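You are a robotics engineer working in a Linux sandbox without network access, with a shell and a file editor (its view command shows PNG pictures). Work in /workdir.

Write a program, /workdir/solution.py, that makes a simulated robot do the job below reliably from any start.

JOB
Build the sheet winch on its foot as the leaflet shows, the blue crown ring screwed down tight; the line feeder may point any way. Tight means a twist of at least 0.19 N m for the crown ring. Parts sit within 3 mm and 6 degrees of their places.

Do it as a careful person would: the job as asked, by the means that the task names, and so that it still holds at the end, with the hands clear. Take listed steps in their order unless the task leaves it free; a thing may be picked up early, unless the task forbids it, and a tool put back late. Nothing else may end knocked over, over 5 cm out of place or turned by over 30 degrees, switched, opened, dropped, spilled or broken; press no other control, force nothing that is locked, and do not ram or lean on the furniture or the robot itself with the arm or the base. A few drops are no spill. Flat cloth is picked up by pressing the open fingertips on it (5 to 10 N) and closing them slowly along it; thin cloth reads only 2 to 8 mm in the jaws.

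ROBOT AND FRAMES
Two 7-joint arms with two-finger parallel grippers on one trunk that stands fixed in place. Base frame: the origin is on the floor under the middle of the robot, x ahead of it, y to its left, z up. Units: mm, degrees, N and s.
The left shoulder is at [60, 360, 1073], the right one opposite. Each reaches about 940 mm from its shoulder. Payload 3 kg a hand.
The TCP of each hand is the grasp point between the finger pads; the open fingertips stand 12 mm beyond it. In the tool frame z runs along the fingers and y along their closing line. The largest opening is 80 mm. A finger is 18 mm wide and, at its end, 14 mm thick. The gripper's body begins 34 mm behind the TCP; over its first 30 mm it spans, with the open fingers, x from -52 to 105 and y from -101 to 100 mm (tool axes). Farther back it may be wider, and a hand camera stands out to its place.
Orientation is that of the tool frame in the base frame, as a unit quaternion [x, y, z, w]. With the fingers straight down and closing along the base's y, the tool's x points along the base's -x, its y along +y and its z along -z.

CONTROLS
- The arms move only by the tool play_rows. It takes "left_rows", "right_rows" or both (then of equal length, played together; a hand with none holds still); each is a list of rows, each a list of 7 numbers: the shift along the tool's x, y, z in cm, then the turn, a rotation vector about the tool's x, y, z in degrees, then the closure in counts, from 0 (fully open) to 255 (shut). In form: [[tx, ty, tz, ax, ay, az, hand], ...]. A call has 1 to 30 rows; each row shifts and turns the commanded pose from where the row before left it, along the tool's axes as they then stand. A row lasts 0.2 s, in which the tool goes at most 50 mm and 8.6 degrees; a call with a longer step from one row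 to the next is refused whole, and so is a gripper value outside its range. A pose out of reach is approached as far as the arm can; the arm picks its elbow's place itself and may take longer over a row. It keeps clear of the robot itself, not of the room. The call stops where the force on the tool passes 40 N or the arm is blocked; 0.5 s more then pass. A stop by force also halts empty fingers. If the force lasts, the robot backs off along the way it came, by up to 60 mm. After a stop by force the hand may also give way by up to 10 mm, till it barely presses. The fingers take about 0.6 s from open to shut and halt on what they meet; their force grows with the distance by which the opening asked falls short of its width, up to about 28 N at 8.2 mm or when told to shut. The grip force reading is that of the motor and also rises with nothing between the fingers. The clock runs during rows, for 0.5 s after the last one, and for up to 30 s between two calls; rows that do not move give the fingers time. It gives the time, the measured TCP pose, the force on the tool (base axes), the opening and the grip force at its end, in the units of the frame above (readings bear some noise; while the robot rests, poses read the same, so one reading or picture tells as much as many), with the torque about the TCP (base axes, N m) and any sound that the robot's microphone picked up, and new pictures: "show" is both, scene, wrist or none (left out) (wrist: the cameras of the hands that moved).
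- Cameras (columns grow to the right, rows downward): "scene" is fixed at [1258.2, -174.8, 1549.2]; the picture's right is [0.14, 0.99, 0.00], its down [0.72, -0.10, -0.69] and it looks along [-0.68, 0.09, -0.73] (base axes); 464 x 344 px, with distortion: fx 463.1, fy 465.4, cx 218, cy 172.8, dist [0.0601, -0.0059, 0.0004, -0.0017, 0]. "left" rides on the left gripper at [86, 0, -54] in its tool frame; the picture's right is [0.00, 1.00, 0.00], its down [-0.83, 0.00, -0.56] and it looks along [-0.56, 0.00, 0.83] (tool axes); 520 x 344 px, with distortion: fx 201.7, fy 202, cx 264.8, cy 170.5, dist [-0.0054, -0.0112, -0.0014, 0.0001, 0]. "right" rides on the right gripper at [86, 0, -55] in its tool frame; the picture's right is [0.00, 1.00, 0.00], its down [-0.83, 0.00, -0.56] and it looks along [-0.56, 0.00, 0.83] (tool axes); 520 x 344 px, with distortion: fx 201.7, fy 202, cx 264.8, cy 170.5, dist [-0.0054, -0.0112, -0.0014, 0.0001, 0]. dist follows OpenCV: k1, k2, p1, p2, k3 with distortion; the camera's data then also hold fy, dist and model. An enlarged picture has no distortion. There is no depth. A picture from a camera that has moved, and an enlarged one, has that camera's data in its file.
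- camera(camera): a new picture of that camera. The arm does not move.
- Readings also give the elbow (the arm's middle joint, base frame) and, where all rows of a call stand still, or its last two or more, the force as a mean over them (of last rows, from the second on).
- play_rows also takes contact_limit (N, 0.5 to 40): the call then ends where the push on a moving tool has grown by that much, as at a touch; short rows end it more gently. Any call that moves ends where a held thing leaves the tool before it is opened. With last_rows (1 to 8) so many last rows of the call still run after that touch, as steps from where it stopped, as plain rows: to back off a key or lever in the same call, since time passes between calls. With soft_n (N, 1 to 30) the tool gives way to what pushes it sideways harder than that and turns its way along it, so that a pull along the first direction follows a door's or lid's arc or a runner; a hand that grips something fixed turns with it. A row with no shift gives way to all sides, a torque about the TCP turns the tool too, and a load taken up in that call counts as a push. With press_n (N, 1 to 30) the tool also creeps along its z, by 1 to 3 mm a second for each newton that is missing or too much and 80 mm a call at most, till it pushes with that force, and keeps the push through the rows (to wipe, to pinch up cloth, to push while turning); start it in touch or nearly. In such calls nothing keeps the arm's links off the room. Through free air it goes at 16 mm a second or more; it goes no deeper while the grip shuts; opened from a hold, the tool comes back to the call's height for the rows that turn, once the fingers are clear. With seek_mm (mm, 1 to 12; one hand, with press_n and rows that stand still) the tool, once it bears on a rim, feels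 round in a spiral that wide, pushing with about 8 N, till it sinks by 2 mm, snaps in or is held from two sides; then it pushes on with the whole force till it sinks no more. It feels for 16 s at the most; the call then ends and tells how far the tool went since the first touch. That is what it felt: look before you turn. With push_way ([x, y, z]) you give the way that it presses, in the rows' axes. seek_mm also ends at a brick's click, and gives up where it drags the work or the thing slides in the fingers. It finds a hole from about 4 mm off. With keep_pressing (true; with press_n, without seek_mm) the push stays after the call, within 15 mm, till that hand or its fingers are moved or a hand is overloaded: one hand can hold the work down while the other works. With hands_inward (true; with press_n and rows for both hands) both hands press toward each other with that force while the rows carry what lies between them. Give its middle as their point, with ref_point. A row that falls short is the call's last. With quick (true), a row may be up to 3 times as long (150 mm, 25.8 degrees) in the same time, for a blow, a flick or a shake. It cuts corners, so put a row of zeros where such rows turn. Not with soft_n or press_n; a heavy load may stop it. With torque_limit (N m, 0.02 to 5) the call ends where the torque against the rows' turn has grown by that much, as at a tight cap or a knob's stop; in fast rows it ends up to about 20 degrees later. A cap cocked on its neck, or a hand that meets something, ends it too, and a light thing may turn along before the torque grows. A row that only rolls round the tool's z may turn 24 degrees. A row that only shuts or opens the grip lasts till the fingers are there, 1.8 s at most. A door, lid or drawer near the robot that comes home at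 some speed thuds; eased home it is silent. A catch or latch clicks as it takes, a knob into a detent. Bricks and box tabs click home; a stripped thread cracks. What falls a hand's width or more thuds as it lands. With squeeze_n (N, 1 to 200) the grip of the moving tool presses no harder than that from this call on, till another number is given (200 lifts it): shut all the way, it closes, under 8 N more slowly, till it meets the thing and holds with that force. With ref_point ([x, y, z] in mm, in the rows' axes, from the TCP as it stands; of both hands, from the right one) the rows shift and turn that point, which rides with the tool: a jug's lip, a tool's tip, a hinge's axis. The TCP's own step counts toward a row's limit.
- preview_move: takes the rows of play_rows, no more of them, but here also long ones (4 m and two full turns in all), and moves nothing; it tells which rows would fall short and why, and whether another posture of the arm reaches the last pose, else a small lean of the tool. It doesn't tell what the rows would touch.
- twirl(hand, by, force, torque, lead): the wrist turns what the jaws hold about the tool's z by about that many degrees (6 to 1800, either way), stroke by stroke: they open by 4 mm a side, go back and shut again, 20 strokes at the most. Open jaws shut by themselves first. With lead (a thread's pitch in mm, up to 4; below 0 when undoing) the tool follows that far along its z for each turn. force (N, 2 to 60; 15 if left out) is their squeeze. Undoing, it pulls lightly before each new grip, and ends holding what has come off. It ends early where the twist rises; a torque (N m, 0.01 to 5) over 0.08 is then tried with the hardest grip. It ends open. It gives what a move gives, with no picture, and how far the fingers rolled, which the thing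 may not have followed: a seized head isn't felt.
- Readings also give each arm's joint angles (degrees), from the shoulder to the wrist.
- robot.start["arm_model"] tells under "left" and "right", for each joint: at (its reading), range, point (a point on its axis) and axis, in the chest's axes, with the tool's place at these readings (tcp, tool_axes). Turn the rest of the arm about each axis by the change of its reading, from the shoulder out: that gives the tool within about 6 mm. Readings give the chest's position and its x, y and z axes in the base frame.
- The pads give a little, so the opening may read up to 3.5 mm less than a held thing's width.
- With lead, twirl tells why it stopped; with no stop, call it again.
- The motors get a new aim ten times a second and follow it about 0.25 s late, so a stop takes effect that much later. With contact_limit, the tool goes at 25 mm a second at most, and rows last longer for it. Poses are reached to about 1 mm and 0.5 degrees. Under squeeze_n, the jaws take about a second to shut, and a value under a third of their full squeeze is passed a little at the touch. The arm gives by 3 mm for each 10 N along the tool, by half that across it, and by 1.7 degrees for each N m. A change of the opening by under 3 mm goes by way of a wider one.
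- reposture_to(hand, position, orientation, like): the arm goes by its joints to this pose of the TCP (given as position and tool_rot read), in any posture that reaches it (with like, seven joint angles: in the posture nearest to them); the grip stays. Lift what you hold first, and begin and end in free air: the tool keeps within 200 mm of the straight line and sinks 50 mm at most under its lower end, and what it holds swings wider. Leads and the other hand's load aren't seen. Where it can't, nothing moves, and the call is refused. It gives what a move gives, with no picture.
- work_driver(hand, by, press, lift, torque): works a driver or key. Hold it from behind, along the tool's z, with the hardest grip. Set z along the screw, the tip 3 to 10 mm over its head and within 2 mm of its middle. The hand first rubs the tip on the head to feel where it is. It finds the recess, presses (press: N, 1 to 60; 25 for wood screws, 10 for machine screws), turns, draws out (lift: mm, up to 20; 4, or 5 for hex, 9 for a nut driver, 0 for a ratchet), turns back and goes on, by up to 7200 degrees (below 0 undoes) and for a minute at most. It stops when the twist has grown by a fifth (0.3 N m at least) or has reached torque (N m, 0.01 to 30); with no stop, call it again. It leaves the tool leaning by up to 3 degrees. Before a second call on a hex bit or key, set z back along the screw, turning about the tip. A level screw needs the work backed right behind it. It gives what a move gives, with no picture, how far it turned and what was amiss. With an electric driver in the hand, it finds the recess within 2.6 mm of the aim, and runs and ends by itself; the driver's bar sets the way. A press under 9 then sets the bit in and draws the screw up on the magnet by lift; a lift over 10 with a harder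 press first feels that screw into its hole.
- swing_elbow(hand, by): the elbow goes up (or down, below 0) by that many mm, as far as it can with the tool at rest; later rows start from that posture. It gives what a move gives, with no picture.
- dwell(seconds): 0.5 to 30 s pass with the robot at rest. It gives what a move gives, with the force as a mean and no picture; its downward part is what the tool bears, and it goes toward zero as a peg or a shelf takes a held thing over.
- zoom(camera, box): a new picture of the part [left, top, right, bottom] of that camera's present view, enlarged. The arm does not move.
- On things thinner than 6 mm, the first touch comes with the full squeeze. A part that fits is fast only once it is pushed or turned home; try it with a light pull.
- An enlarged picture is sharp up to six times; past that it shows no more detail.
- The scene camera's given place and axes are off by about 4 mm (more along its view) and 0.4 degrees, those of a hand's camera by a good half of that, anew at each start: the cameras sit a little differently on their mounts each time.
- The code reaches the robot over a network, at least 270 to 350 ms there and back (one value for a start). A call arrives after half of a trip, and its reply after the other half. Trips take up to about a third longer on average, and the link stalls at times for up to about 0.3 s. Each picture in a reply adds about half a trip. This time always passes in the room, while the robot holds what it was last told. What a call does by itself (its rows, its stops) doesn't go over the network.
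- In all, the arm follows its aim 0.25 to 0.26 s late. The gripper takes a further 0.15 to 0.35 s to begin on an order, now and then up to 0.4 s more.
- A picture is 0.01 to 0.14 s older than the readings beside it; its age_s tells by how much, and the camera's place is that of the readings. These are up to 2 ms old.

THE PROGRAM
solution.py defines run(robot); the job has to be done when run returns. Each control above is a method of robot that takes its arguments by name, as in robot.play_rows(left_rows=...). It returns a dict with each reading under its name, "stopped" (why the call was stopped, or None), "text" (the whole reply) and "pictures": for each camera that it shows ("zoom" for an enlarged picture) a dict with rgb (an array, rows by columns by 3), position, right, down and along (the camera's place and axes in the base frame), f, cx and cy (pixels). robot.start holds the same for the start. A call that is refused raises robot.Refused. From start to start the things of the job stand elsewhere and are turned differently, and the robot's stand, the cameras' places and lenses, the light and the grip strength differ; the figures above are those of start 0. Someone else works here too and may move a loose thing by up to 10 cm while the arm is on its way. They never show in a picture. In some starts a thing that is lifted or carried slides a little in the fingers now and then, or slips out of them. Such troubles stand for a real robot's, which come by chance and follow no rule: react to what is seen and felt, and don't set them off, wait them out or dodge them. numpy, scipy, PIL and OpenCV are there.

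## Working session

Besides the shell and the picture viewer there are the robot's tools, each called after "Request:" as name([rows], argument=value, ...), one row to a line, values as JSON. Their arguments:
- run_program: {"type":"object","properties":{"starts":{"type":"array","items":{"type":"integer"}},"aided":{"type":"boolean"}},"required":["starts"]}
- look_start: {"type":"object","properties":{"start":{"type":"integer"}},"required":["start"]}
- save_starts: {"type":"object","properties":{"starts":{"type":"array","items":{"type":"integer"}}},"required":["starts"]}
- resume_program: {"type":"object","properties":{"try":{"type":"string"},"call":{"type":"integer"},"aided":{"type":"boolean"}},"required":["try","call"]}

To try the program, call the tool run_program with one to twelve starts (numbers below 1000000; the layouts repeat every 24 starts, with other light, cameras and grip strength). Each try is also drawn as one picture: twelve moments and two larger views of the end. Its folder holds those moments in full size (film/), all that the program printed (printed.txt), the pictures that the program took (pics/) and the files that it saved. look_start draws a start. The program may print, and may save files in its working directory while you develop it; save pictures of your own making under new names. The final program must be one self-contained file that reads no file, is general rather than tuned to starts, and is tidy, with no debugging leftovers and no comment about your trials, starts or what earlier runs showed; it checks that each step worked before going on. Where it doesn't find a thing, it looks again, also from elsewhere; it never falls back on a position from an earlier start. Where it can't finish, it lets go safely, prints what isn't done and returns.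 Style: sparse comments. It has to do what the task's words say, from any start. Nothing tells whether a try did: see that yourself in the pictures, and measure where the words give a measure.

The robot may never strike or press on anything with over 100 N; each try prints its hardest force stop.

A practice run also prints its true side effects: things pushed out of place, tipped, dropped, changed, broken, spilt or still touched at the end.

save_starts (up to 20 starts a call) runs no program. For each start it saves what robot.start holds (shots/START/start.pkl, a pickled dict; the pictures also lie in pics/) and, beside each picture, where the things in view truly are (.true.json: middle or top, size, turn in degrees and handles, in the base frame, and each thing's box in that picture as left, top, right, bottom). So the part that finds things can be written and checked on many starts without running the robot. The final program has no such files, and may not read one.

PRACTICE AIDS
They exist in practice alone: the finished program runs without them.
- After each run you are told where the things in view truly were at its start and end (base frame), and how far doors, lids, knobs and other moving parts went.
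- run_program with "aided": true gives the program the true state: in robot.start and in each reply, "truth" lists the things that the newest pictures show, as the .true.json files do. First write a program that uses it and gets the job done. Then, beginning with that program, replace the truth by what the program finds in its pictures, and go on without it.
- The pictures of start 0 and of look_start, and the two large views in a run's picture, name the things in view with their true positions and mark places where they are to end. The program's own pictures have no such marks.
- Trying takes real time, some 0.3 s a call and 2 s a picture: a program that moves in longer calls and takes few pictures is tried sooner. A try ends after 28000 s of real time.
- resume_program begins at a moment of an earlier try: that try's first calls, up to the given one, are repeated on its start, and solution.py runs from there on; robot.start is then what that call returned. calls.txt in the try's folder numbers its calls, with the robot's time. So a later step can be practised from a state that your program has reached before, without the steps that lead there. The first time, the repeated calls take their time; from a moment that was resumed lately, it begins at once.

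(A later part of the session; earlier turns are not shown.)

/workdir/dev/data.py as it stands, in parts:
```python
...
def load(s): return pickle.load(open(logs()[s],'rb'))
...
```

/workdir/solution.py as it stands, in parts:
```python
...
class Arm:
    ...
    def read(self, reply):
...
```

Request:
run_program(starts=[168,169,170,171,172,173,174,175,176,177,178,179])

```text
start 168: the program ran to its end; ended at 909 s after 448 calls; force stops 0; side effects: none; picture: runs/044_start168/film.png
truly, at the start (base frame, mm): gear pin middle [819.0, -147.0, 738.0], turned 82.0 degrees; winch gear middle [428.0, -4.0, 732.0], turned -59.0 degrees; roller cage middle [288.0, 198.0, 736.0], turned 133.0 degrees; gear pin middle [400.0, 102.0, 738.0], turned 89.0 degrees; winch gear middle [322.0, 95.0, 732.0], turned -146.0 degrees; roller cage middle [320.0, -34.0, 736.0], turned -68.0 degrees; thrust ring middle [471.0, 174.0, 729.0], turned -103.0 degrees; bearing spacer middle [406.0, -77.0, 730.0], turned -17.0 degrees; winch drum middle [819.0, 157.0, 765.0], turned -10.0 degrees; tailing jaw middle [816.0, -36.0, 739.0], turned 164.0 degrees; line feeder middle [614.0, -164.0, 730.0], turned -171.0 degrees; drive shaft middle [620.0, -110.0, 799.0], turned 0.0 degrees; crown ring middle [771.0, -125.0, 734.0], turned -3.0 degrees; winch parts block middle [610.0, -110.0, 748.0], turned 0.0 degrees; leaflet middle [528.0, 355.0, 858.0], turned 3.0 degrees
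truly, at the end (base frame, mm): gear pin middle [646.0, 50.0, 751.0], turned -94.0 degrees; winch gear middle [646.0, 50.0, 754.0], turned -13.0 degrees; roller cage middle [611.0, 50.0, 817.0], turned 133.0 degrees; gear pin middle [573.0, 50.0, 750.0], turned 35.0 degrees; winch gear middle [574.0, 50.0, 754.0], turned -119.0 degrees; roller cage middle [611.0, 51.0, 785.0], turned -68.0 degrees; thrust ring middle [610.0, 51.0, 770.0], turned -150.0 degrees; bearing spacer middle [611.0, 50.0, 801.0], turned -17.0 degrees; winch drum middle [611.0, 50.0, 789.0], turned -178.0 degrees; tailing jaw middle [610.0, 50.0, 842.0], turned 170.0 degrees; line feeder middle [598.0, 47.0, 849.0], turned -168.0 degrees; drive shaft middle [609.0, 50.0, 817.0], turned -4.0 degrees; crown ring middle [610.0, 50.0, 875.0], turned -17.0 degrees

start 169: the program ran to its end; ended at 871 s after 447 calls; force stops 0; side effects: none; picture: runs/044_start169/film.png
truly, at the start (base frame, mm): gear pin middle [477.0, 104.0, 738.0], turned 142.0 degrees; winch gear middle [382.0, -172.0, 732.0], turned -87.0 degrees; roller cage middle [544.0, 197.0, 736.0], turned -57.0 degrees; gear pin middle [775.0, 7.0, 738.0], turned 57.0 degrees; winch gear middle [326.0, 87.0, 732.0], turned -115.0 degrees; roller cage middle [417.0, -22.0, 736.0], turned 158.0 degrees; thrust ring middle [339.0, -30.0, 729.0], turned -115.0 degrees; bearing spacer middle [415.0, 80.0, 730.0], turned -138.0 degrees; winch drum middle [813.0, 149.0, 765.0], turned -97.0 degrees; tailing jaw middle [838.0, -3.0, 739.0], turned 5.0 degrees; line feeder middle [469.0, -54.0, 730.0], turned -146.0 degrees; drive shaft middle [578.0, -123.0, 799.0], turned -4.0 degrees; crown ring middle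 [750.0, -91.0, 734.0], turned 94.0 degrees; winch parts block middle [568.0, -122.0, 748.0], turned -4.0 degrees; leaflet middle [629.0, 354.0, 858.0], turned -4.0 degrees
truly, at the end (base frame, mm): gear pin middle [647.0, 50.0, 750.0], turned 176.0 degrees; winch gear middle [648.0, 50.0, 754.0], turned -45.0 degrees; roller cage middle [610.0, 50.0, 817.0], turned -74.0 degrees; gear pin middle [573.0, 50.0, 750.0], turned 2.0 degrees; winch gear middle [573.0, 50.0, 754.0], turned 17.0 degrees; roller cage middle [610.0, 50.0, 785.0], turned 159.0 degrees; thrust ring middle [610.0, 50.0, 770.0], turned -115.0 degrees; bearing spacer middle [610.0, 50.0, 801.0], turned -136.0 degrees; winch drum middle [610.0, 49.0, 789.0], turned -61.0 degrees; tailing jaw middle [610.0, 51.0, 842.0], turned -1.0 degrees; line feeder middle [599.0, 42.0, 849.0], turned -144.0 degrees; drive shaft middle [609.0, 50.0, 817.0], turned 1.0 degrees; crown ring middle [610.0, 50.0, 875.0], turned 87.0 degrees

start 170: the program ran to its end; ended at 868 s after 440 calls; force stops 0; side effects: none; picture: runs/044_start170/film.png
truly, at the start (base frame, mm): gear pin middle [729.0, -44.0, 738.0], turned -132.0 degrees; winch gear middle [448.0, 65.0, 732.0], turned 173.0 degrees; roller cage middle [365.0, -25.0, 736.0], turned -167.0 degrees; gear pin middle [595.0, -69.0, 738.0], turned 73.0 degrees; winch gear middle [404.0, 235.0, 732.0], turned 92.0 degrees; roller cage middle [444.0, -23.0, 736.0], turned -59.0 degrees; thrust ring middle [488.0, 183.0, 729.0], turned -139.0 degrees; bearing spacer middle [322.0, 229.0, 730.0], turned 58.0 degrees; winch drum middle [797.0, 138.0, 765.0], turned -55.0 degrees; tailing jaw middle [828.0, -31.0, 739.0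], turned -29.0 degrees; line feeder middle [339.0, -107.0, 730.0], turned -79.0 degrees; drive shaft middle [620.0, -110.0, 799.0], turned 0.0 degrees; crown ring middle [847.0, -132.0, 734.0], turned 78.0 degrees; leaflet middle [658.0, 374.0, 858.0], turned -1.0 degrees; winch parts block middle [610.0, -110.0, 748.0], turned 0.0 degrees
truly, at the end (base frame, mm): gear pin middle [573.0, 50.0, 751.0], turned -134.0 degrees; winch gear middle [574.0, 50.0, 754.0], turned -96.0 degrees; gear pin middle [648.0, 50.0, 751.0], turned 29.0 degrees; winch gear middle [648.0, 50.0, 754.0], turned 101.0 degrees; roller cage middle [610.0, 50.0, 785.0], turned -54.0 degrees; thrust ring middle [610.0, 50.0, 770.0], turned -137.0 degrees; winch drum middle [610.0, 49.0, 789.0], turned -7.0 degrees; tailing jaw middle [610.0, 50.0, 842.0], turned -22.0 degrees; line feeder middle [612.0, 37.0, 849.0], turned -84.0 degrees; drive shaft middle [610.0, 50.0, 817.0], turned 5.0 degrees; crown ring middle [610.0, 50.0, 875.0], turned 85.0 degrees

start 171: the program ran to its end; ended at 828 s after 393 calls; force stops 0; side effects: none; picture: runs/044_start171/film.png
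truly, at the start (base frame, mm): gear pin middle [649.0, 140.0, 738.0], turned -52.0 degrees; winch gear middle [340.0, -150.0, 732.0], turned -172.0 degrees; roller cage middle [536.0, 200.0, 736.0], turned 167.0 degrees; gear pin middle [781.0, -131.0, 738.0], turned -35.0 degrees; winch gear middle [424.0, 170.0, 732.0], turned 172.0 degrees; roller cage middle [398.0, -72.0, 736.0], turned 2.0 degrees; thrust ring middle [370.0, 22.0, 729.0], turned -16.0 degrees; bearing spacer middle [463.0, -25.0, 730.0], turned 64.0 degrees; winch drum middle [805.0, 143.0, 765.0], turned -114.0 degrees; tailing jaw middle [804.0, -11.0, 739.0], turned -10.0 degrees; line feeder middle [440.0, 96.0, 730.0], turned -85.0 degrees; drive shaft middle [633.0, -128.0, 799.0], turned 9.0 degrees; crown ring middle [860.0, -132.0, 734.0], turned 110.0 degrees; leaflet middle [620.0, 351.0, 858.0], turned 3.0 degrees; winch parts block middle [623.0, -130.0, 748.0], turned 9.0 degrees
truly, at the end (base frame, mm): gear pin middle [647.0, 50.0, 750.0], turned -97.0 degrees; roller cage middle [609.0, 50.0, 817.0], turned 168.0 degrees; gear pin middle [573.0, 50.0, 750.0], turned 162.0 degrees; winch gear middle [648.0, 50.0, 754.0], turned 170.0 degrees; roller cage middle [609.0, 50.0, 785.0], turned 2.0 degrees; bearing spacer middle [610.0, 50.0, 801.0], turned 64.0 degrees; winch drum middle [609.0, 50.0, 789.0], turned -120.0 degrees; tailing jaw middle [610.0, 51.0, 842.0], turned -9.0 degrees; line feeder middle [612.0, 38.0, 849.0], turned -84.0 degrees; drive shaft middle [610.0, 49.0, 817.0], turned 5.0 degrees; crown ring middle [610.0, 50.0, 875.0], turned 92.0 degrees

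start 172: the program ran to its end; ended at 842 s after 437 calls; force stops 0; side effects: none; picture: runs/044_start172/film.png
truly, at the start (base frame, mm): gear pin middle [408.0, 48.0, 738.0], turned 178.0 degrees; winch gear middle [329.0, 90.0, 732.0], turned -40.0 degrees; roller cage middle [427.0, -29.0, 736.0], turned -172.0 degrees; gear pin middle [481.0, -12.0, 738.0], turned 117.0 degrees; winch gear middle [436.0, -125.0, 732.0], turned -100.0 degrees; roller cage middle [457.0, 174.0, 736.0], turned 97.0 degrees; thrust ring middle [543.0, 208.0, 729.0], turned 177.0 degrees; bearing spacer middle [467.0, 51.0, 730.0], turned 119.0 degrees; winch drum middle [813.0, 133.0, 765.0], turned -19.0 degrees; tailing jaw middle [791.0, -123.0, 739.0], turned 4.0 degrees; line feeder middle [643.0, 215.0, 730.0], turned -89.0 degrees; drive shaft middle [614.0, -109.0, 799.0], turned 0.0 degrees; crown ring middle [828.0, -22.0, 734.0], turned 11.0 degrees; winch parts block middle [604.0, -109.0, 748.0], turned 0.0 degrees; leaflet middle [676.0, 367.0, 858.0], turned -2.0 degrees
truly, at the end (base frame, mm): gear pin middle [647.0, 50.0, 751.0], turned -87.0 degrees; winch gear middle [648.0, 50.0, 754.0], turned 30.0 degrees; roller cage middle [610.0, 50.0, 817.0], turned -167.0 degrees; gear pin middle [573.0, 50.0, 750.0], turned 178.0 degrees; winch gear middle [573.0, 49.0, 754.0], turned 167.0 degrees; roller cage middle [610.0, 50.0, 785.0], turned 99.0 degrees; thrust ring middle [610.0, 50.0, 770.0], turned -176.0 degrees; bearing spacer middle [610.0, 50.0, 801.0], turned 105.0 degrees; winch drum middle [611.0, 50.0, 789.0], turned -13.0 degrees; tailing jaw middle [610.0, 51.0, 842.0], turned 6.0 degrees; line feeder middle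 [598.0, 47.0, 849.0], turned -165.0 degrees; drive shaft middle [609.0, 50.0, 817.0], turned 0.0 degrees; crown ring middle [610.0, 50.0, 875.0], turned 11.0 degrees

start 173: the program ran to its end; ended at 911 s after 445 calls; force stops 0; side effects: none; picture: runs/044_start173/film.png
truly, at the start (base frame, mm): gear pin middle [554.0, 244.0, 738.0], turned 143.0 degrees; winch gear middle [852.0, 222.0, 732.0], turned 97.0 degrees; roller cage middle [747.0, 208.0, 736.0], turned 126.0 degrees; gear pin middle [792.0, 139.0, 738.0], turned 135.0 degrees; winch gear middle [560.0, 164.0, 732.0], turned -118.0 degrees; roller cage middle [604.0, 290.0, 736.0], turned 12.0 degrees; thrust ring middle [662.0, 148.0, 729.0], turned -102.0 degrees; bearing spacer middle [856.0, 300.0, 730.0], turned -155.0 degrees; winch drum middle [822.0, -187.0, 765.0], turned -113.0 degrees; tailing jaw middle [668.0, -206.0, 739.0], turned -86.0 degrees; line feeder middle [620.0, -8.0, 740.0], turned 104.0 degrees; drive shaft middle [572.0, -67.0, 799.0], turned -92.0 degrees; crown ring middle [530.0, -249.0, 734.0], turned -81.0 degrees; winch parts block middle [573.0, -57.0, 748.0], turned -92.0 degrees; pump housing middle [702.0, -385.0, 753.0], turned -90.0 degrees
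truly, at the end (base frame, mm): winch gear middle [750.0, 28.0, 754.0], turned -57.0 degrees; roller cage middle [749.0, -10.0, 785.0], turned 150.0 degrees; winch gear middle [750.0, -46.0, 754.0], turned -169.0 degrees; roller cage middle [749.0, -10.0, 817.0], turned -24.0 degrees; thrust ring middle [750.0, -10.0, 770.0], turned -75.0 degrees; bearing spacer middle [749.0, -10.0, 801.0], turned -149.0 degrees; winch drum middle [749.0, -10.0, 789.0], turned -112.0 degrees; tailing jaw middle [750.0, -10.0, 842.0], turned -81.0 degrees; line feeder middle [763.0, -12.0, 849.0], turned -5.0 degrees; drive shaft middle [749.0, -10.0, 817.0], turned -112.0 degrees; crown ring middle [750.0, -10.0, 875.0], turned -80.0 degrees

start 174: the program ran to its end; ended at 855 s after 425 calls; force stops 0; side effects: none; picture: runs/044_start174/film.png
truly, at the start (base frame, mm): gear pin middle [474.0, 86.0, 738.0], turned 65.0 degrees; winch gear middle [394.0, 23.0, 732.0], turned 53.0 degrees; roller cage middle [497.0, -64.0, 736.0], turned -176.0 degrees; gear pin middle [339.0, 37.0, 738.0], turned 169.0 degrees; winch gear middle [371.0, 104.0, 732.0], turned -60.0 degrees; roller cage middle [387.0, 261.0, 736.0], turned -59.0 degrees; thrust ring middle [536.0, 284.0, 729.0], turned 178.0 degrees; bearing spacer middle [478.0, 135.0, 730.0], turned -104.0 degrees; winch drum middle [812.0, 236.0, 765.0], turned -78.0 degrees; tailing jaw middle [755.0, -9.0, 739.0], turned 21.0 degrees; line feeder middle [545.0, 264.0, 732.0], turned 14.0 degrees; drive shaft middle [571.0, 17.0, 799.0], turned 0.0 degrees; crown ring middle [846.0, -30.0, 734.0], turned -84.0 degrees; leaflet middle [606.0, 439.0, 858.0], turned -4.0 degrees; winch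 parts block middle [561.0, 17.0, 748.0], turned 0.0 degrees
truly, at the end (base frame, mm): gear pin middle [647.0, 151.0, 750.0], turned 61.0 degrees; winch gear middle [572.0, 150.0, 754.0], turned -39.0 degrees; roller cage middle [611.0, 150.0, 785.0], turned -176.0 degrees; winch gear middle [647.0, 151.0, 754.0], turned -69.0 degrees; roller cage middle [611.0, 150.0, 817.0], turned -54.0 degrees; thrust ring middle [610.0, 150.0, 770.0], turned -24.0 degrees; bearing spacer middle [610.0, 150.0, 801.0], turned -105.0 degrees; winch drum middle [611.0, 150.0, 789.0], turned 100.0 degrees; tailing jaw middle [609.0, 150.0, 842.0], turned 21.0 degrees; line feeder middle [616.0, 138.0, 849.0], turned -60.0 degrees; drive shaft middle [610.0, 150.0, 817.0], turned 1.0 degrees; crown ring middle [610.0, 150.0, 875.0], turned -84.0 degrees

start 175: the program ran to its end; ended at 800 s after 395 calls; force stops 0; side effects: none; picture: runs/044_start175/film.png
truly, at the start (base frame, mm): gear pin middle [426.0, 281.0, 738.0], turned 66.0 degrees; winch gear middle [315.0, 187.0, 732.0], turned -40.0 degrees; roller cage middle [313.0, 8.0, 736.0], turned -74.0 degrees; gear pin middle [588.0, -71.0, 738.0], turned -50.0 degrees; winch gear middle [482.0, 93.0, 732.0], turned -135.0 degrees; roller cage middle [481.0, 309.0, 736.0], turned -148.0 degrees; thrust ring middle [422.0, 177.0, 729.0], turned 15.0 degrees; bearing spacer middle [494.0, 196.0, 730.0], turned 156.0 degrees; winch drum middle [822.0, 197.0, 765.0], turned 84.0 degrees; tailing jaw middle [839.0, 55.0, 739.0], turned -8.0 degrees; line feeder middle [379.0, 77.0, 730.0], turned -65.0 degrees; drive shaft middle [596.0, -11.0, 799.0], turned 4.0 degrees; crown ring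 middle [820.0, -46.0, 734.0], turned -110.0 degrees; leaflet middle [564.0, 456.0, 858.0], turned 0.0 degrees; winch parts block middle [586.0, -12.0, 748.0], turned 4.0 degrees
truly, at the end (base frame, mm): gear pin middle [573.0, 150.0, 750.0], turned -152.0 degrees; gear pin middle [647.0, 150.0, 750.0], turned -70.0 degrees; winch gear middle [647.0, 149.0, 754.0], turned -96.0 degrees; roller cage middle [611.0, 150.0, 817.0], turned -144.0 degrees; thrust ring middle [610.0, 150.0, 770.0], turned 15.0 degrees; bearing spacer middle [610.0, 150.0, 801.0], turned 143.0 degrees; winch drum middle [611.0, 149.0, 789.0], turned -6.0 degrees; tailing jaw middle [610.0, 150.0, 842.0], turned 4.0 degrees; line feeder middle [620.0, 143.0, 849.0], turned -36.0 degrees; drive shaft middle [611.0, 150.0, 817.0], turned 0.0 degrees; crown ring middle [610.0, 150.0, 875.0], turned -111.0 degrees

start 176: the program ran to its end; ended at 827 s after 392 calls; force stops 0; side effects: none; picture: runs/044_start176/film.png
truly, at the start (base frame, mm): gear pin middle [400.0, -63.0, 738.0], turned 127.0 degrees; winch gear middle [456.0, -107.0, 732.0], turned -113.0 degrees; roller cage middle [333.0, 207.0, 736.0], turned 22.0 degrees; gear pin middle [355.0, -106.0, 738.0], turned -73.0 degrees; winch gear middle [423.0, 105.0, 732.0], turned 177.0 degrees; roller cage middle [427.0, -18.0, 736.0], turned 177.0 degrees; thrust ring middle [601.0, 185.0, 729.0], turned 146.0 degrees; bearing spacer middle [459.0, 193.0, 730.0], turned -67.0 degrees; winch drum middle [812.0, 149.0, 765.0], turned 159.0 degrees; tailing jaw middle [856.0, -11.0, 739.0], turned 59.0 degrees; line feeder middle [794.0, -145.0, 730.0], turned -26.0 degrees; drive shaft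 middle [650.0, -122.0, 799.0], turned 4.0 degrees; crown ring middle [830.0, -124.0, 734.0], turned 149.0 degrees; leaflet middle [606.0, 365.0, 858.0], turned 2.0 degrees; winch parts block middle [640.0, -122.0, 748.0], turned 4.0 degrees
truly, at the end (base frame, mm): gear pin middle [647.0, 49.0, 751.0], turned -146.0 degrees; winch gear middle [648.0, 49.0, 754.0], turned -24.0 degrees; roller cage middle [610.0, 50.0, 817.0], turned 22.0 degrees; gear pin middle [573.0, 50.0, 750.0], turned 152.0 degrees; winch gear middle [573.0, 50.0, 754.0], turned 82.0 degrees; roller cage middle [610.0, 50.0, 785.0], turned -178.0 degrees; thrust ring middle [610.0, 51.0, 770.0], turned -160.0 degrees; bearing spacer middle [610.0, 50.0, 801.0], turned -73.0 degrees; winch drum middle [609.0, 50.0, 789.0], turned 160.0 degrees; tailing jaw middle [610.0, 50.0, 842.0], turned 66.0 degrees; line feeder middle [621.0, 44.0, 849.0], turned -24.0 degrees; drive shaft middle [610.0, 51.0, 817.0], turned 22.0 degrees; crown ring middle [610.0, 50.0, 875.0], turned 155.0 degrees

start 177: the program ran to its end; ended at 873 s after 423 calls; force stops 0; side effects: none; picture: runs/044_start177/film.png
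truly, at the start (base frame, mm): gear pin middle [380.0, -33.0, 738.0], turned 159.0 degrees; winch gear middle [448.0, -60.0, 732.0], turned -8.0 degrees; roller cage middle [332.0, 207.0, 736.0], turned 117.0 degrees; gear pin middle [574.0, -54.0, 738.0], turned -62.0 degrees; winch gear middle [616.0, 198.0, 732.0], turned -38.0 degrees; roller cage middle [432.0, -146.0, 736.0], turned -113.0 degrees; thrust ring middle [495.0, 204.0, 729.0], turned 12.0 degrees; bearing spacer middle [487.0, 38.0, 730.0], turned 118.0 degrees; winch drum middle [811.0, 150.0, 765.0], turned -170.0 degrees; tailing jaw middle [860.0, -123.0, 739.0], turned -4.0 degrees; line feeder middle [687.0, -49.0, 747.0], turned -13.0 degrees; drive shaft middle [620.0, -110.0, 799.0], turned 0.0 degrees; crown ring middle [765.0, -164.0, 734.0], turned 78.0 degrees; leaflet middle [550.0, 367.0, 858.0], turned -5.0 degrees; winch parts block middle [610.0, -110.0, 748.0], turned 0.0 degrees
truly, at the end (base frame, mm): gear pin middle [573.0, 50.0, 750.0], turned 126.0 degrees; winch gear middle [574.0, 50.0, 754.0], turned 118.0 degrees; roller cage middle [609.0, 50.0, 817.0], turned 113.0 degrees; gear pin middle [647.0, 51.0, 751.0], turned -114.0 degrees; winch gear middle [647.0, 51.0, 754.0], turned -47.0 degrees; roller cage middle [609.0, 50.0, 785.0], turned -119.0 degrees; thrust ring middle [610.0, 50.0, 770.0], turned -11.0 degrees; bearing spacer middle [610.0, 51.0, 801.0], turned 118.0 degrees; winch drum middle [609.0, 51.0, 789.0], turned -146.0 degrees; tailing jaw middle [610.0, 51.0, 842.0], turned -4.0 degrees; line feeder middle [606.0, 38.0, 849.0], turned -108.0 degrees; drive shaft middle [610.0, 50.0, 817.0], turned 4.0 degrees; crown ring middle [610.0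, 50.0, 875.0], turned 88.0 degrees

start 178: the program ran to its end; ended at 948 s after 480 calls; force stops 0; side effects: none; picture: runs/044_start178/film.png
truly, at the start (base frame, mm): gear pin middle [577.0, -159.0, 738.0], turned -140.0 degrees; winch gear middle [583.0, 164.0, 732.0], turned 86.0 degrees; roller cage middle [775.0, 166.0, 736.0], turned -52.0 degrees; gear pin middle [590.0, 300.0, 738.0], turned 105.0 degrees; winch gear middle [652.0, 247.0, 732.0], turned 41.0 degrees; roller cage middle [779.0, 264.0, 736.0], turned 80.0 degrees; thrust ring middle [873.0, 177.0, 729.0], turned 2.0 degrees; bearing spacer middle [886.0, 103.0, 730.0], turned -55.0 degrees; winch drum middle [822.0, -210.0, 765.0], turned 17.0 degrees; tailing jaw middle [650.0, -177.0, 739.0], turned -93.0 degrees; line feeder middle [572.0, -310.0, 730.0], turned 63.0 degrees; drive shaft middle [600.0, -14.0, 799.0], turned -95.0 degrees; crown ring middle [549.0, -246.0, 734.0], turned 103.0 degrees; winch parts block middle [601.0, -4.0, 748.0], turned -95.0 degrees; pump housing middle [702.0, -385.0, 753.0], turned -90.0 degrees; housing nut middle [590.0, -490.0, 739.0], turned -90.0 degrees
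truly, at the end (base frame, mm): gear pin middle [751.0, -47.0, 751.0], turned 9.0 degrees; winch gear middle [751.0, -48.0, 754.0], turned 38.0 degrees; roller cage middle [750.0, -9.0, 785.0], turned -65.0 degrees; gear pin middle [750.0, 27.0, 750.0], turned -163.0 degrees; winch gear middle [751.0, 27.0, 754.0], turned 89.0 degrees; roller cage middle [750.0, -9.0, 817.0], turned 43.0 degrees; thrust ring middle [751.0, -10.0, 770.0], turned -46.0 degrees; bearing spacer middle [750.0, -10.0, 801.0], turned -55.0 degrees; winch drum middle [750.0, -9.0, 789.0], turned 16.0 degrees; tailing jaw middle [750.0, -9.0, 842.0], turned -87.0 degrees; line feeder middle [756.0, 2.0, 849.0], turned 65.0 degrees; drive shaft middle [750.0, -11.0, 817.0], turned -30.0 degrees; crown ring middle [750.0, -10.0, 875.0], turned 100.0 degrees

start 179: the program ran to its end; ended at 1033 s after 515 calls; force stops 0; side effects: none; picture: runs/044_start179/film.png
truly, at the start (base frame, mm): gear pin middle [444.0, -140.0, 738.0], turned 152.0 degrees; winch gear middle [361.0, -175.0, 732.0], turned 135.0 degrees; roller cage middle [429.0, 284.0, 736.0], turned 115.0 degrees; gear pin middle [586.0, -63.0, 738.0], turned 101.0 degrees; winch gear middle [366.0, -103.0, 732.0], turned 0.0 degrees; roller cage middle [331.0, 56.0, 736.0], turned -83.0 degrees; thrust ring middle [417.0, 163.0, 729.0], turned -158.0 degrees; bearing spacer middle [517.0, 167.0, 730.0], turned -159.0 degrees; winch drum middle [835.0, 73.0, 765.0], turned -6.0 degrees; tailing jaw middle [435.0, 13.0, 739.0], turned -115.0 degrees; line feeder middle [473.0, 141.0, 730.0], turned -53.0 degrees; drive shaft middle [625.0, -137.0, 799.0], turned -4.0 degrees; crown ring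 middle [813.0, -125.0, 734.0], turned 47.0 degrees; leaflet middle [695.0, 318.0, 858.0], turned -2.0 degrees; winch parts block middle [615.0, -136.0, 748.0], turned -4.0 degrees
truly, at the end (base frame, mm): gear pin middle [573.0, 49.0, 751.0], turned -168.0 degrees; winch gear middle [648.0, 49.0, 754.0], turned -132.0 degrees; roller cage middle [611.0, 50.0, 817.0], turned 114.0 degrees; gear pin middle [647.0, 50.0, 751.0], turned -146.0 degrees; winch gear middle [574.0, 49.0, 754.0], turned -86.0 degrees; roller cage middle [611.0, 50.0, 785.0], turned -82.0 degrees; thrust ring middle [610.0, 50.0, 770.0], turned -157.0 degrees; bearing spacer middle [611.0, 50.0, 801.0], turned -160.0 degrees; winch drum middle [611.0, 50.0, 789.0], turned -12.0 degrees; tailing jaw middle [610.0, 50.0, 842.0], turned -115.0 degrees; line feeder middle [619.0, 41.0, 849.0], turned -48.0 degrees; drive shaft middle [610.0, 50.0, 817.0], turned -6.0 degrees; crown ring middle [610.0, 50.0, 875.0], turned 45.0 degrees
```

```bash
cd /workdir; cmp solution.py runs/044_start168/solution.py && echo same; cat > dev/t75.py <<'E'
import os,cv2,json,numpy as np
ims=[]
for s in range(168,180):
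    d='/workdir/runs/044_start%d/'%s
    L=[l.split() for l in open(d+'calls.txt')]
    kinds=''.join('z' if l[-1]=='zoom' else '.' for l in L)
    bursts=[i+1 for i in range(len(L)) if kinds[i:i+4]=='zzzz' and kinds[i-1]!='z']
    print(s,'printed:',repr(open(d+'printed.txt').read()),'surveys at calls',bursts[::6],'twirls',sum(l[-1]=='twirl' for l in L))
    files=sorted(int(f[:-10]) for f in os.listdir(d+'pics') if f.endswith('zoom.json'))
    zooms=[(int(l[0]),l[1]) for l in L if l[-1]=='zoom']
    for b in bursts[6::6]:
        prev=[(z,f) for z,f in zip(zooms,files) if z[0]<b][-8:]
        row=[]
        for (n,t),f in prev:
            im=cv2.resize(cv2.imread(d+'pics/%03d_zoom.png'%f),(195,130),interpolation=cv2.INTER_AREA); cv2.putText(im,'%d #%d'%(s,n),(3,14),0,.45,(0,255,255),1); row.append(im)
        ims.append(np.hstack(row))
cv2.imwrite('/workdir/tmp/m.png',np.vstack(ims))
E
python dev/t75.py; grep -n "#" solution.py | grep -v "^[0-9]*:# ---"
```

```text
same
168 printed: '' surveys at calls [4, 129] twirls 3
169 printed: '' surveys at calls [4, 315] twirls 3
170 printed: '' surveys at calls [4, 174] twirls 2
171 printed: '' surveys at calls [4] twirls 2
172 printed: '' surveys at calls [4, 240] twirls 2
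173 printed: '' surveys at calls [4] twirls 3
174 printed: '' surveys at calls [4] twirls 2
175 printed: '' surveys at calls [4] twirls 3
176 printed: '' surveys at calls [4] twirls 3
177 printed: '' surveys at calls [4] twirls 3
178 printed: '' surveys at calls [4, 91, 149] twirls 2
179 printed: '' surveys at calls [4, 110, 352] twirls 2
299:# The second box of the leaflet is its dark picture of the winch from above.
303:# Heights of the bench, the foot's plate, the parts block and the foot's flange.
443:        # Teeth make a poor circle, so less is asked of a gear.
534:    # A tipped pin mirrors what is beside it, so its outline must do.
750:# Balls of the forearm: share of the way from the wrist to the elbow, offset along the wrist's axis, radius.
908:        # The tool's reading has a steady offset that the camera's place does not share.
1153:    # A pin that leans in the mouth of a hole is only swung aside by its top.
1193:# Each part with its seat in the foot's frame: the offset from the post and the height of its underside.
1222:    # -------- moving
1276:    # -------- finding
1445:    # -------- handling
1455:        # A single view of a thin, shiny part that has tipped tells less than the three that it was found in.
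1496:        # How far a pin has sunk cannot be seen from straight above.
1544:        # A shaft that binds deep in its bore rights itself and slides home once it is let go.
1620:    # -------- building
1635:                # The top of a bare pin and the rim of the flange can pass for the circles of a gear.
```

View /workdir/tmp/m.png

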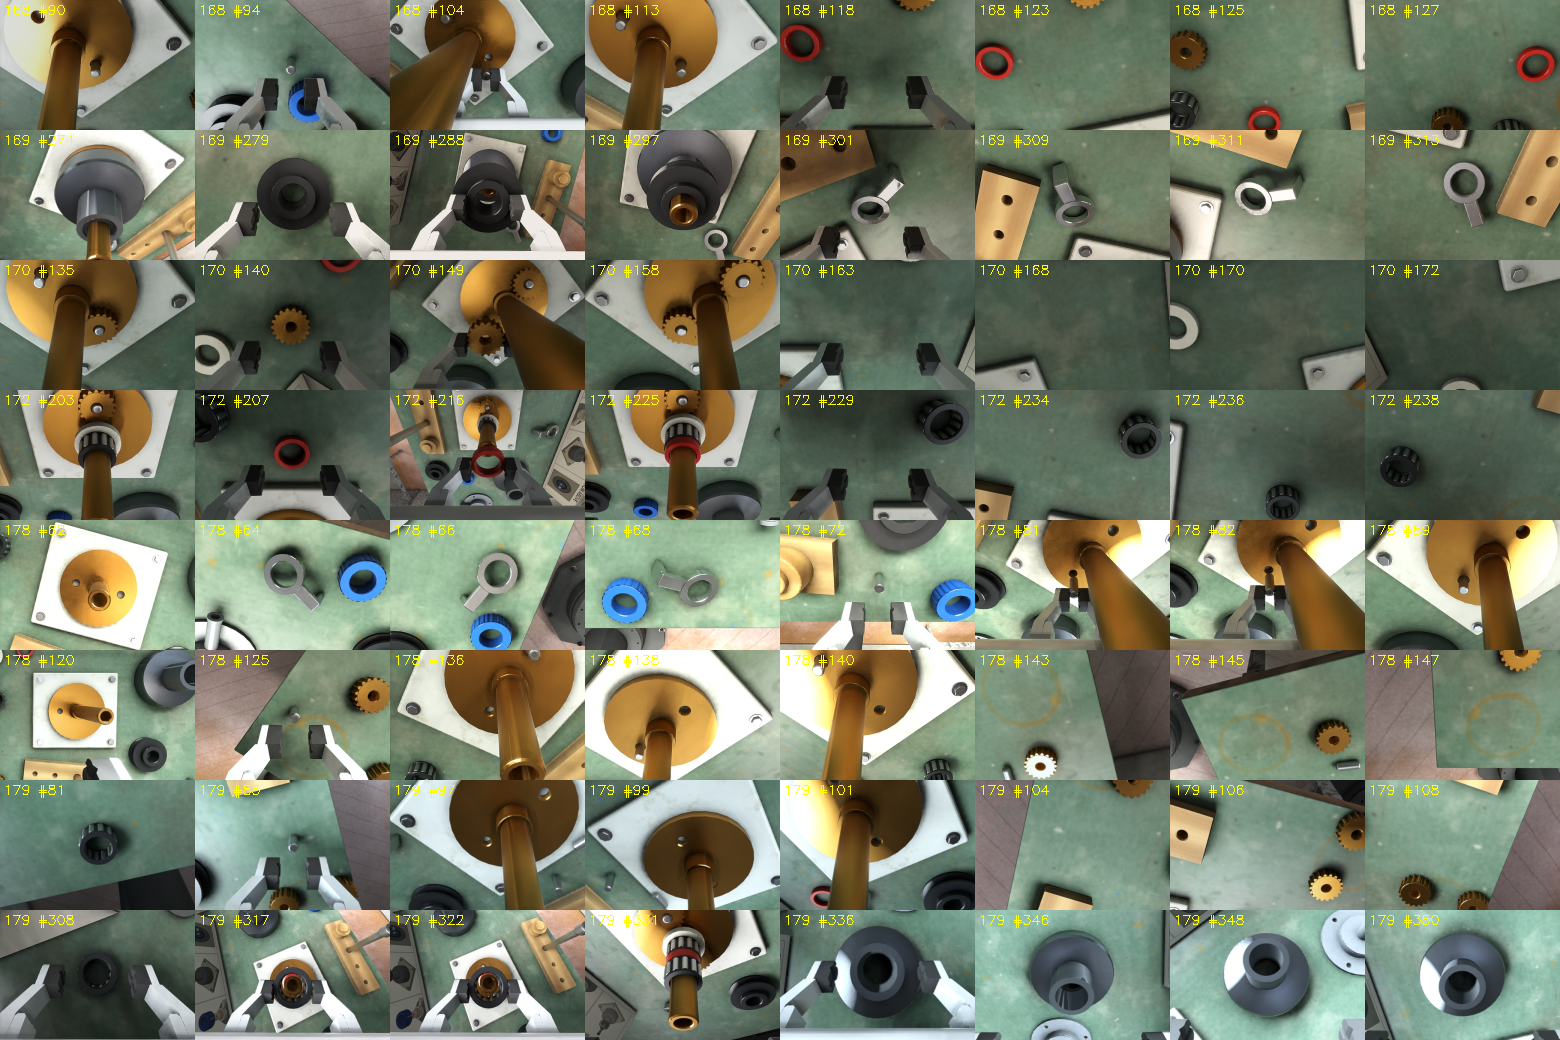

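View /workdir/runs/044_start173/film.png

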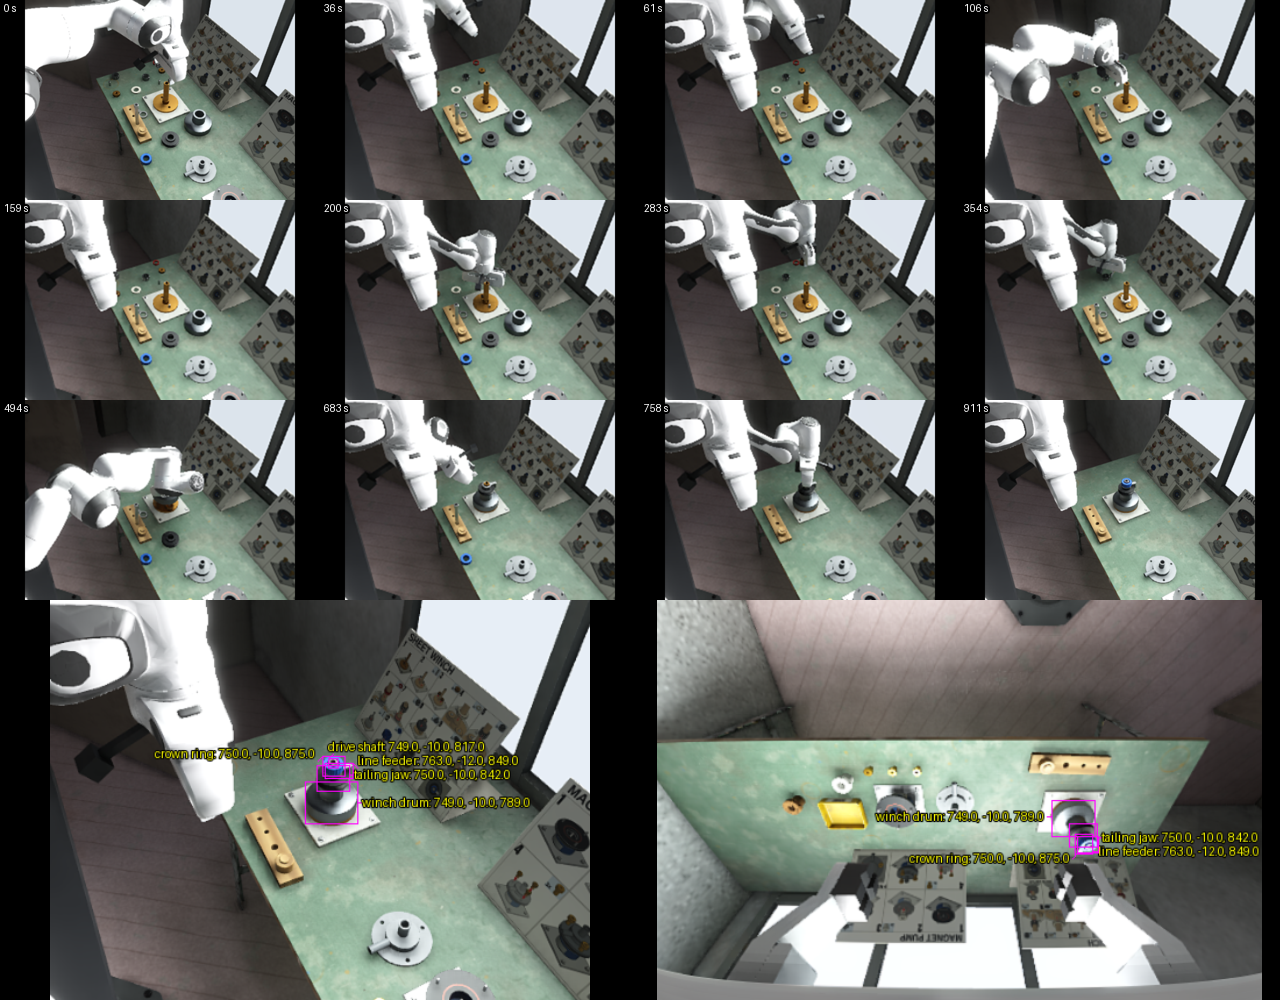

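```bash
cd /workdir; cat > dev/t76.py <<'E'
import os,cv2,json,numpy as np
rows=[]
for s,foot in ((170,(610,50)),(171,(610,50)),(173,(750,-10)),(174,(610,150)),(175,(610,150))):
    d='/workdir/runs/044_start%d/'%s
    L=[l.split() for l in open(d+'calls.txt')]
    files=sorted(int(f[:-10]) for f in os.listdir(d+'pics') if f.endswith('zoom.json'))
    zooms=[int(l[0]) for l in L if l[-1]=='zoom']; row=[]
    for n,f in zip(zooms,files):
        j=json.load(open(d+'pics/%03d_zoom.json'%f)); p=np.array(j['position'])
        if n>70 and abs(np.degrees(np.arccos(-j['along'][2]))-45)<6 and 100<np.hypot(*(p[:2]-foot))<215 and p[2]>900 and n-1 not in zooms and n+1 not in zooms:
            im=cv2.resize(cv2.imread(d+'pics/%03d_zoom.png'%f),(174,116),interpolation=cv2.INTER_AREA); cv2.putText(im,'%d #%d'%(s,n),(3,14),0,.45,(0,255,255),1); row.append(im)
    row=row[:9]; row+=[np.zeros((116,174,3),np.uint8)]*(9-len(row)); rows.append(np.hstack(row))
cv2.imwrite('/workdir/tmp/m.png',np.vstack(rows))
E
python dev/t76.py; sed -n 336,346p runs/044_start179/calls.txt | tr '\n' ';'; echo; sed -n 301,309p runs/044_start169/calls.txt | tr '\n' ';'; echo; sed -n 72,90p runs/044_start178/calls.txt | tr '\n' ';'
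```

```text
336 631.3 s zoom;337 633.4 s play_rows;338 635.2 s play_rows;339 636.5 s play_rows;340 638.2 s play_rows;341 640.7 s play_rows;342 642.2 s play_rows;343 644.0 s play_rows;344 647.8 s reposture_to;345 649.7 s play_rows;346 650.0 s zoom;
301 537.1 s zoom;302 539.1 s play_rows;303 540.9 s play_rows;304 542.3 s play_rows;305 543.8 s play_rows;306 545.9 s play_rows;307 548.3 s reposture_to;308 549.9 s play_rows;309 550.2 s zoom;
72 121.9 s zoom;73 123.7 s play_rows;74 125.4 s play_rows;75 126.7 s play_rows;76 128.1 s play_rows;77 129.7 s play_rows;78 131.8 s play_rows;79 138.0 s reposture_to;80 144.2 s play_rows;81 144.5 s zoom;82 145.1 s zoom;83 146.5 s play_rows;84 147.5 s play_rows;85 149.0 s play_rows;86 151.1 s play_rows;87 152.7 s reposture_to;88 154.7 s play_rows;89 155.0 s zoom;90 157.7 s reposture_to;
```

View /workdir/tmp/m.png

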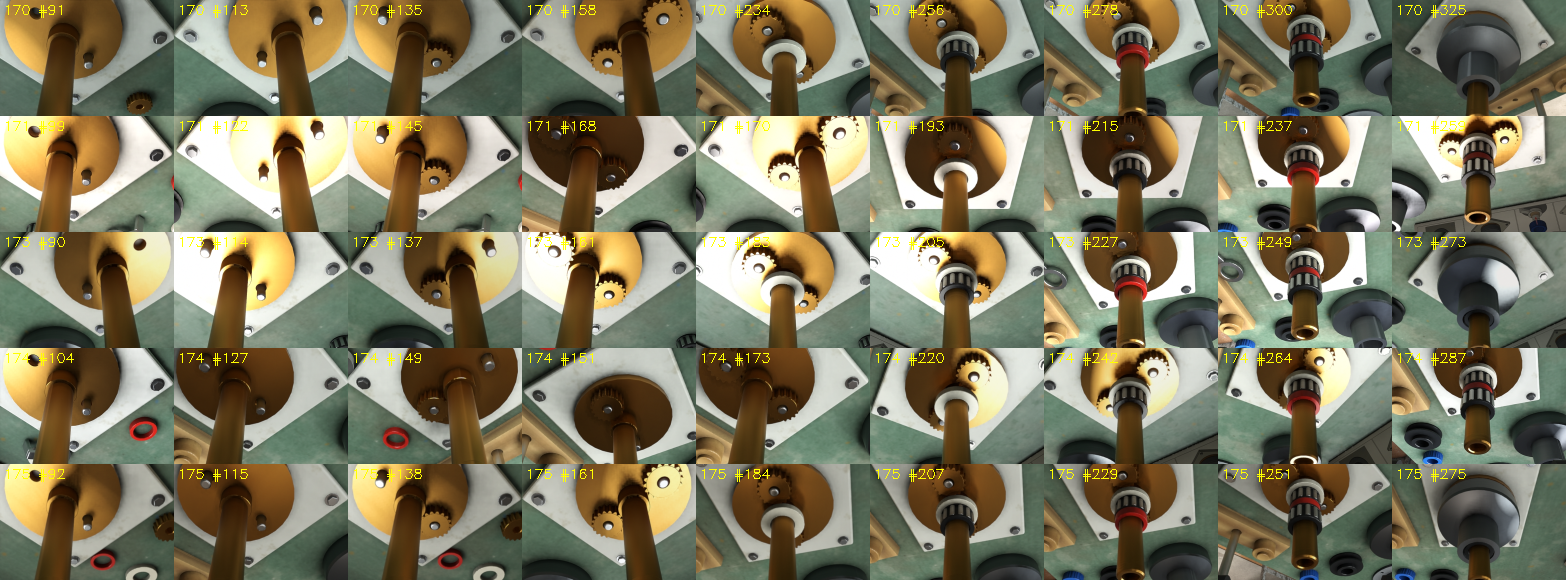

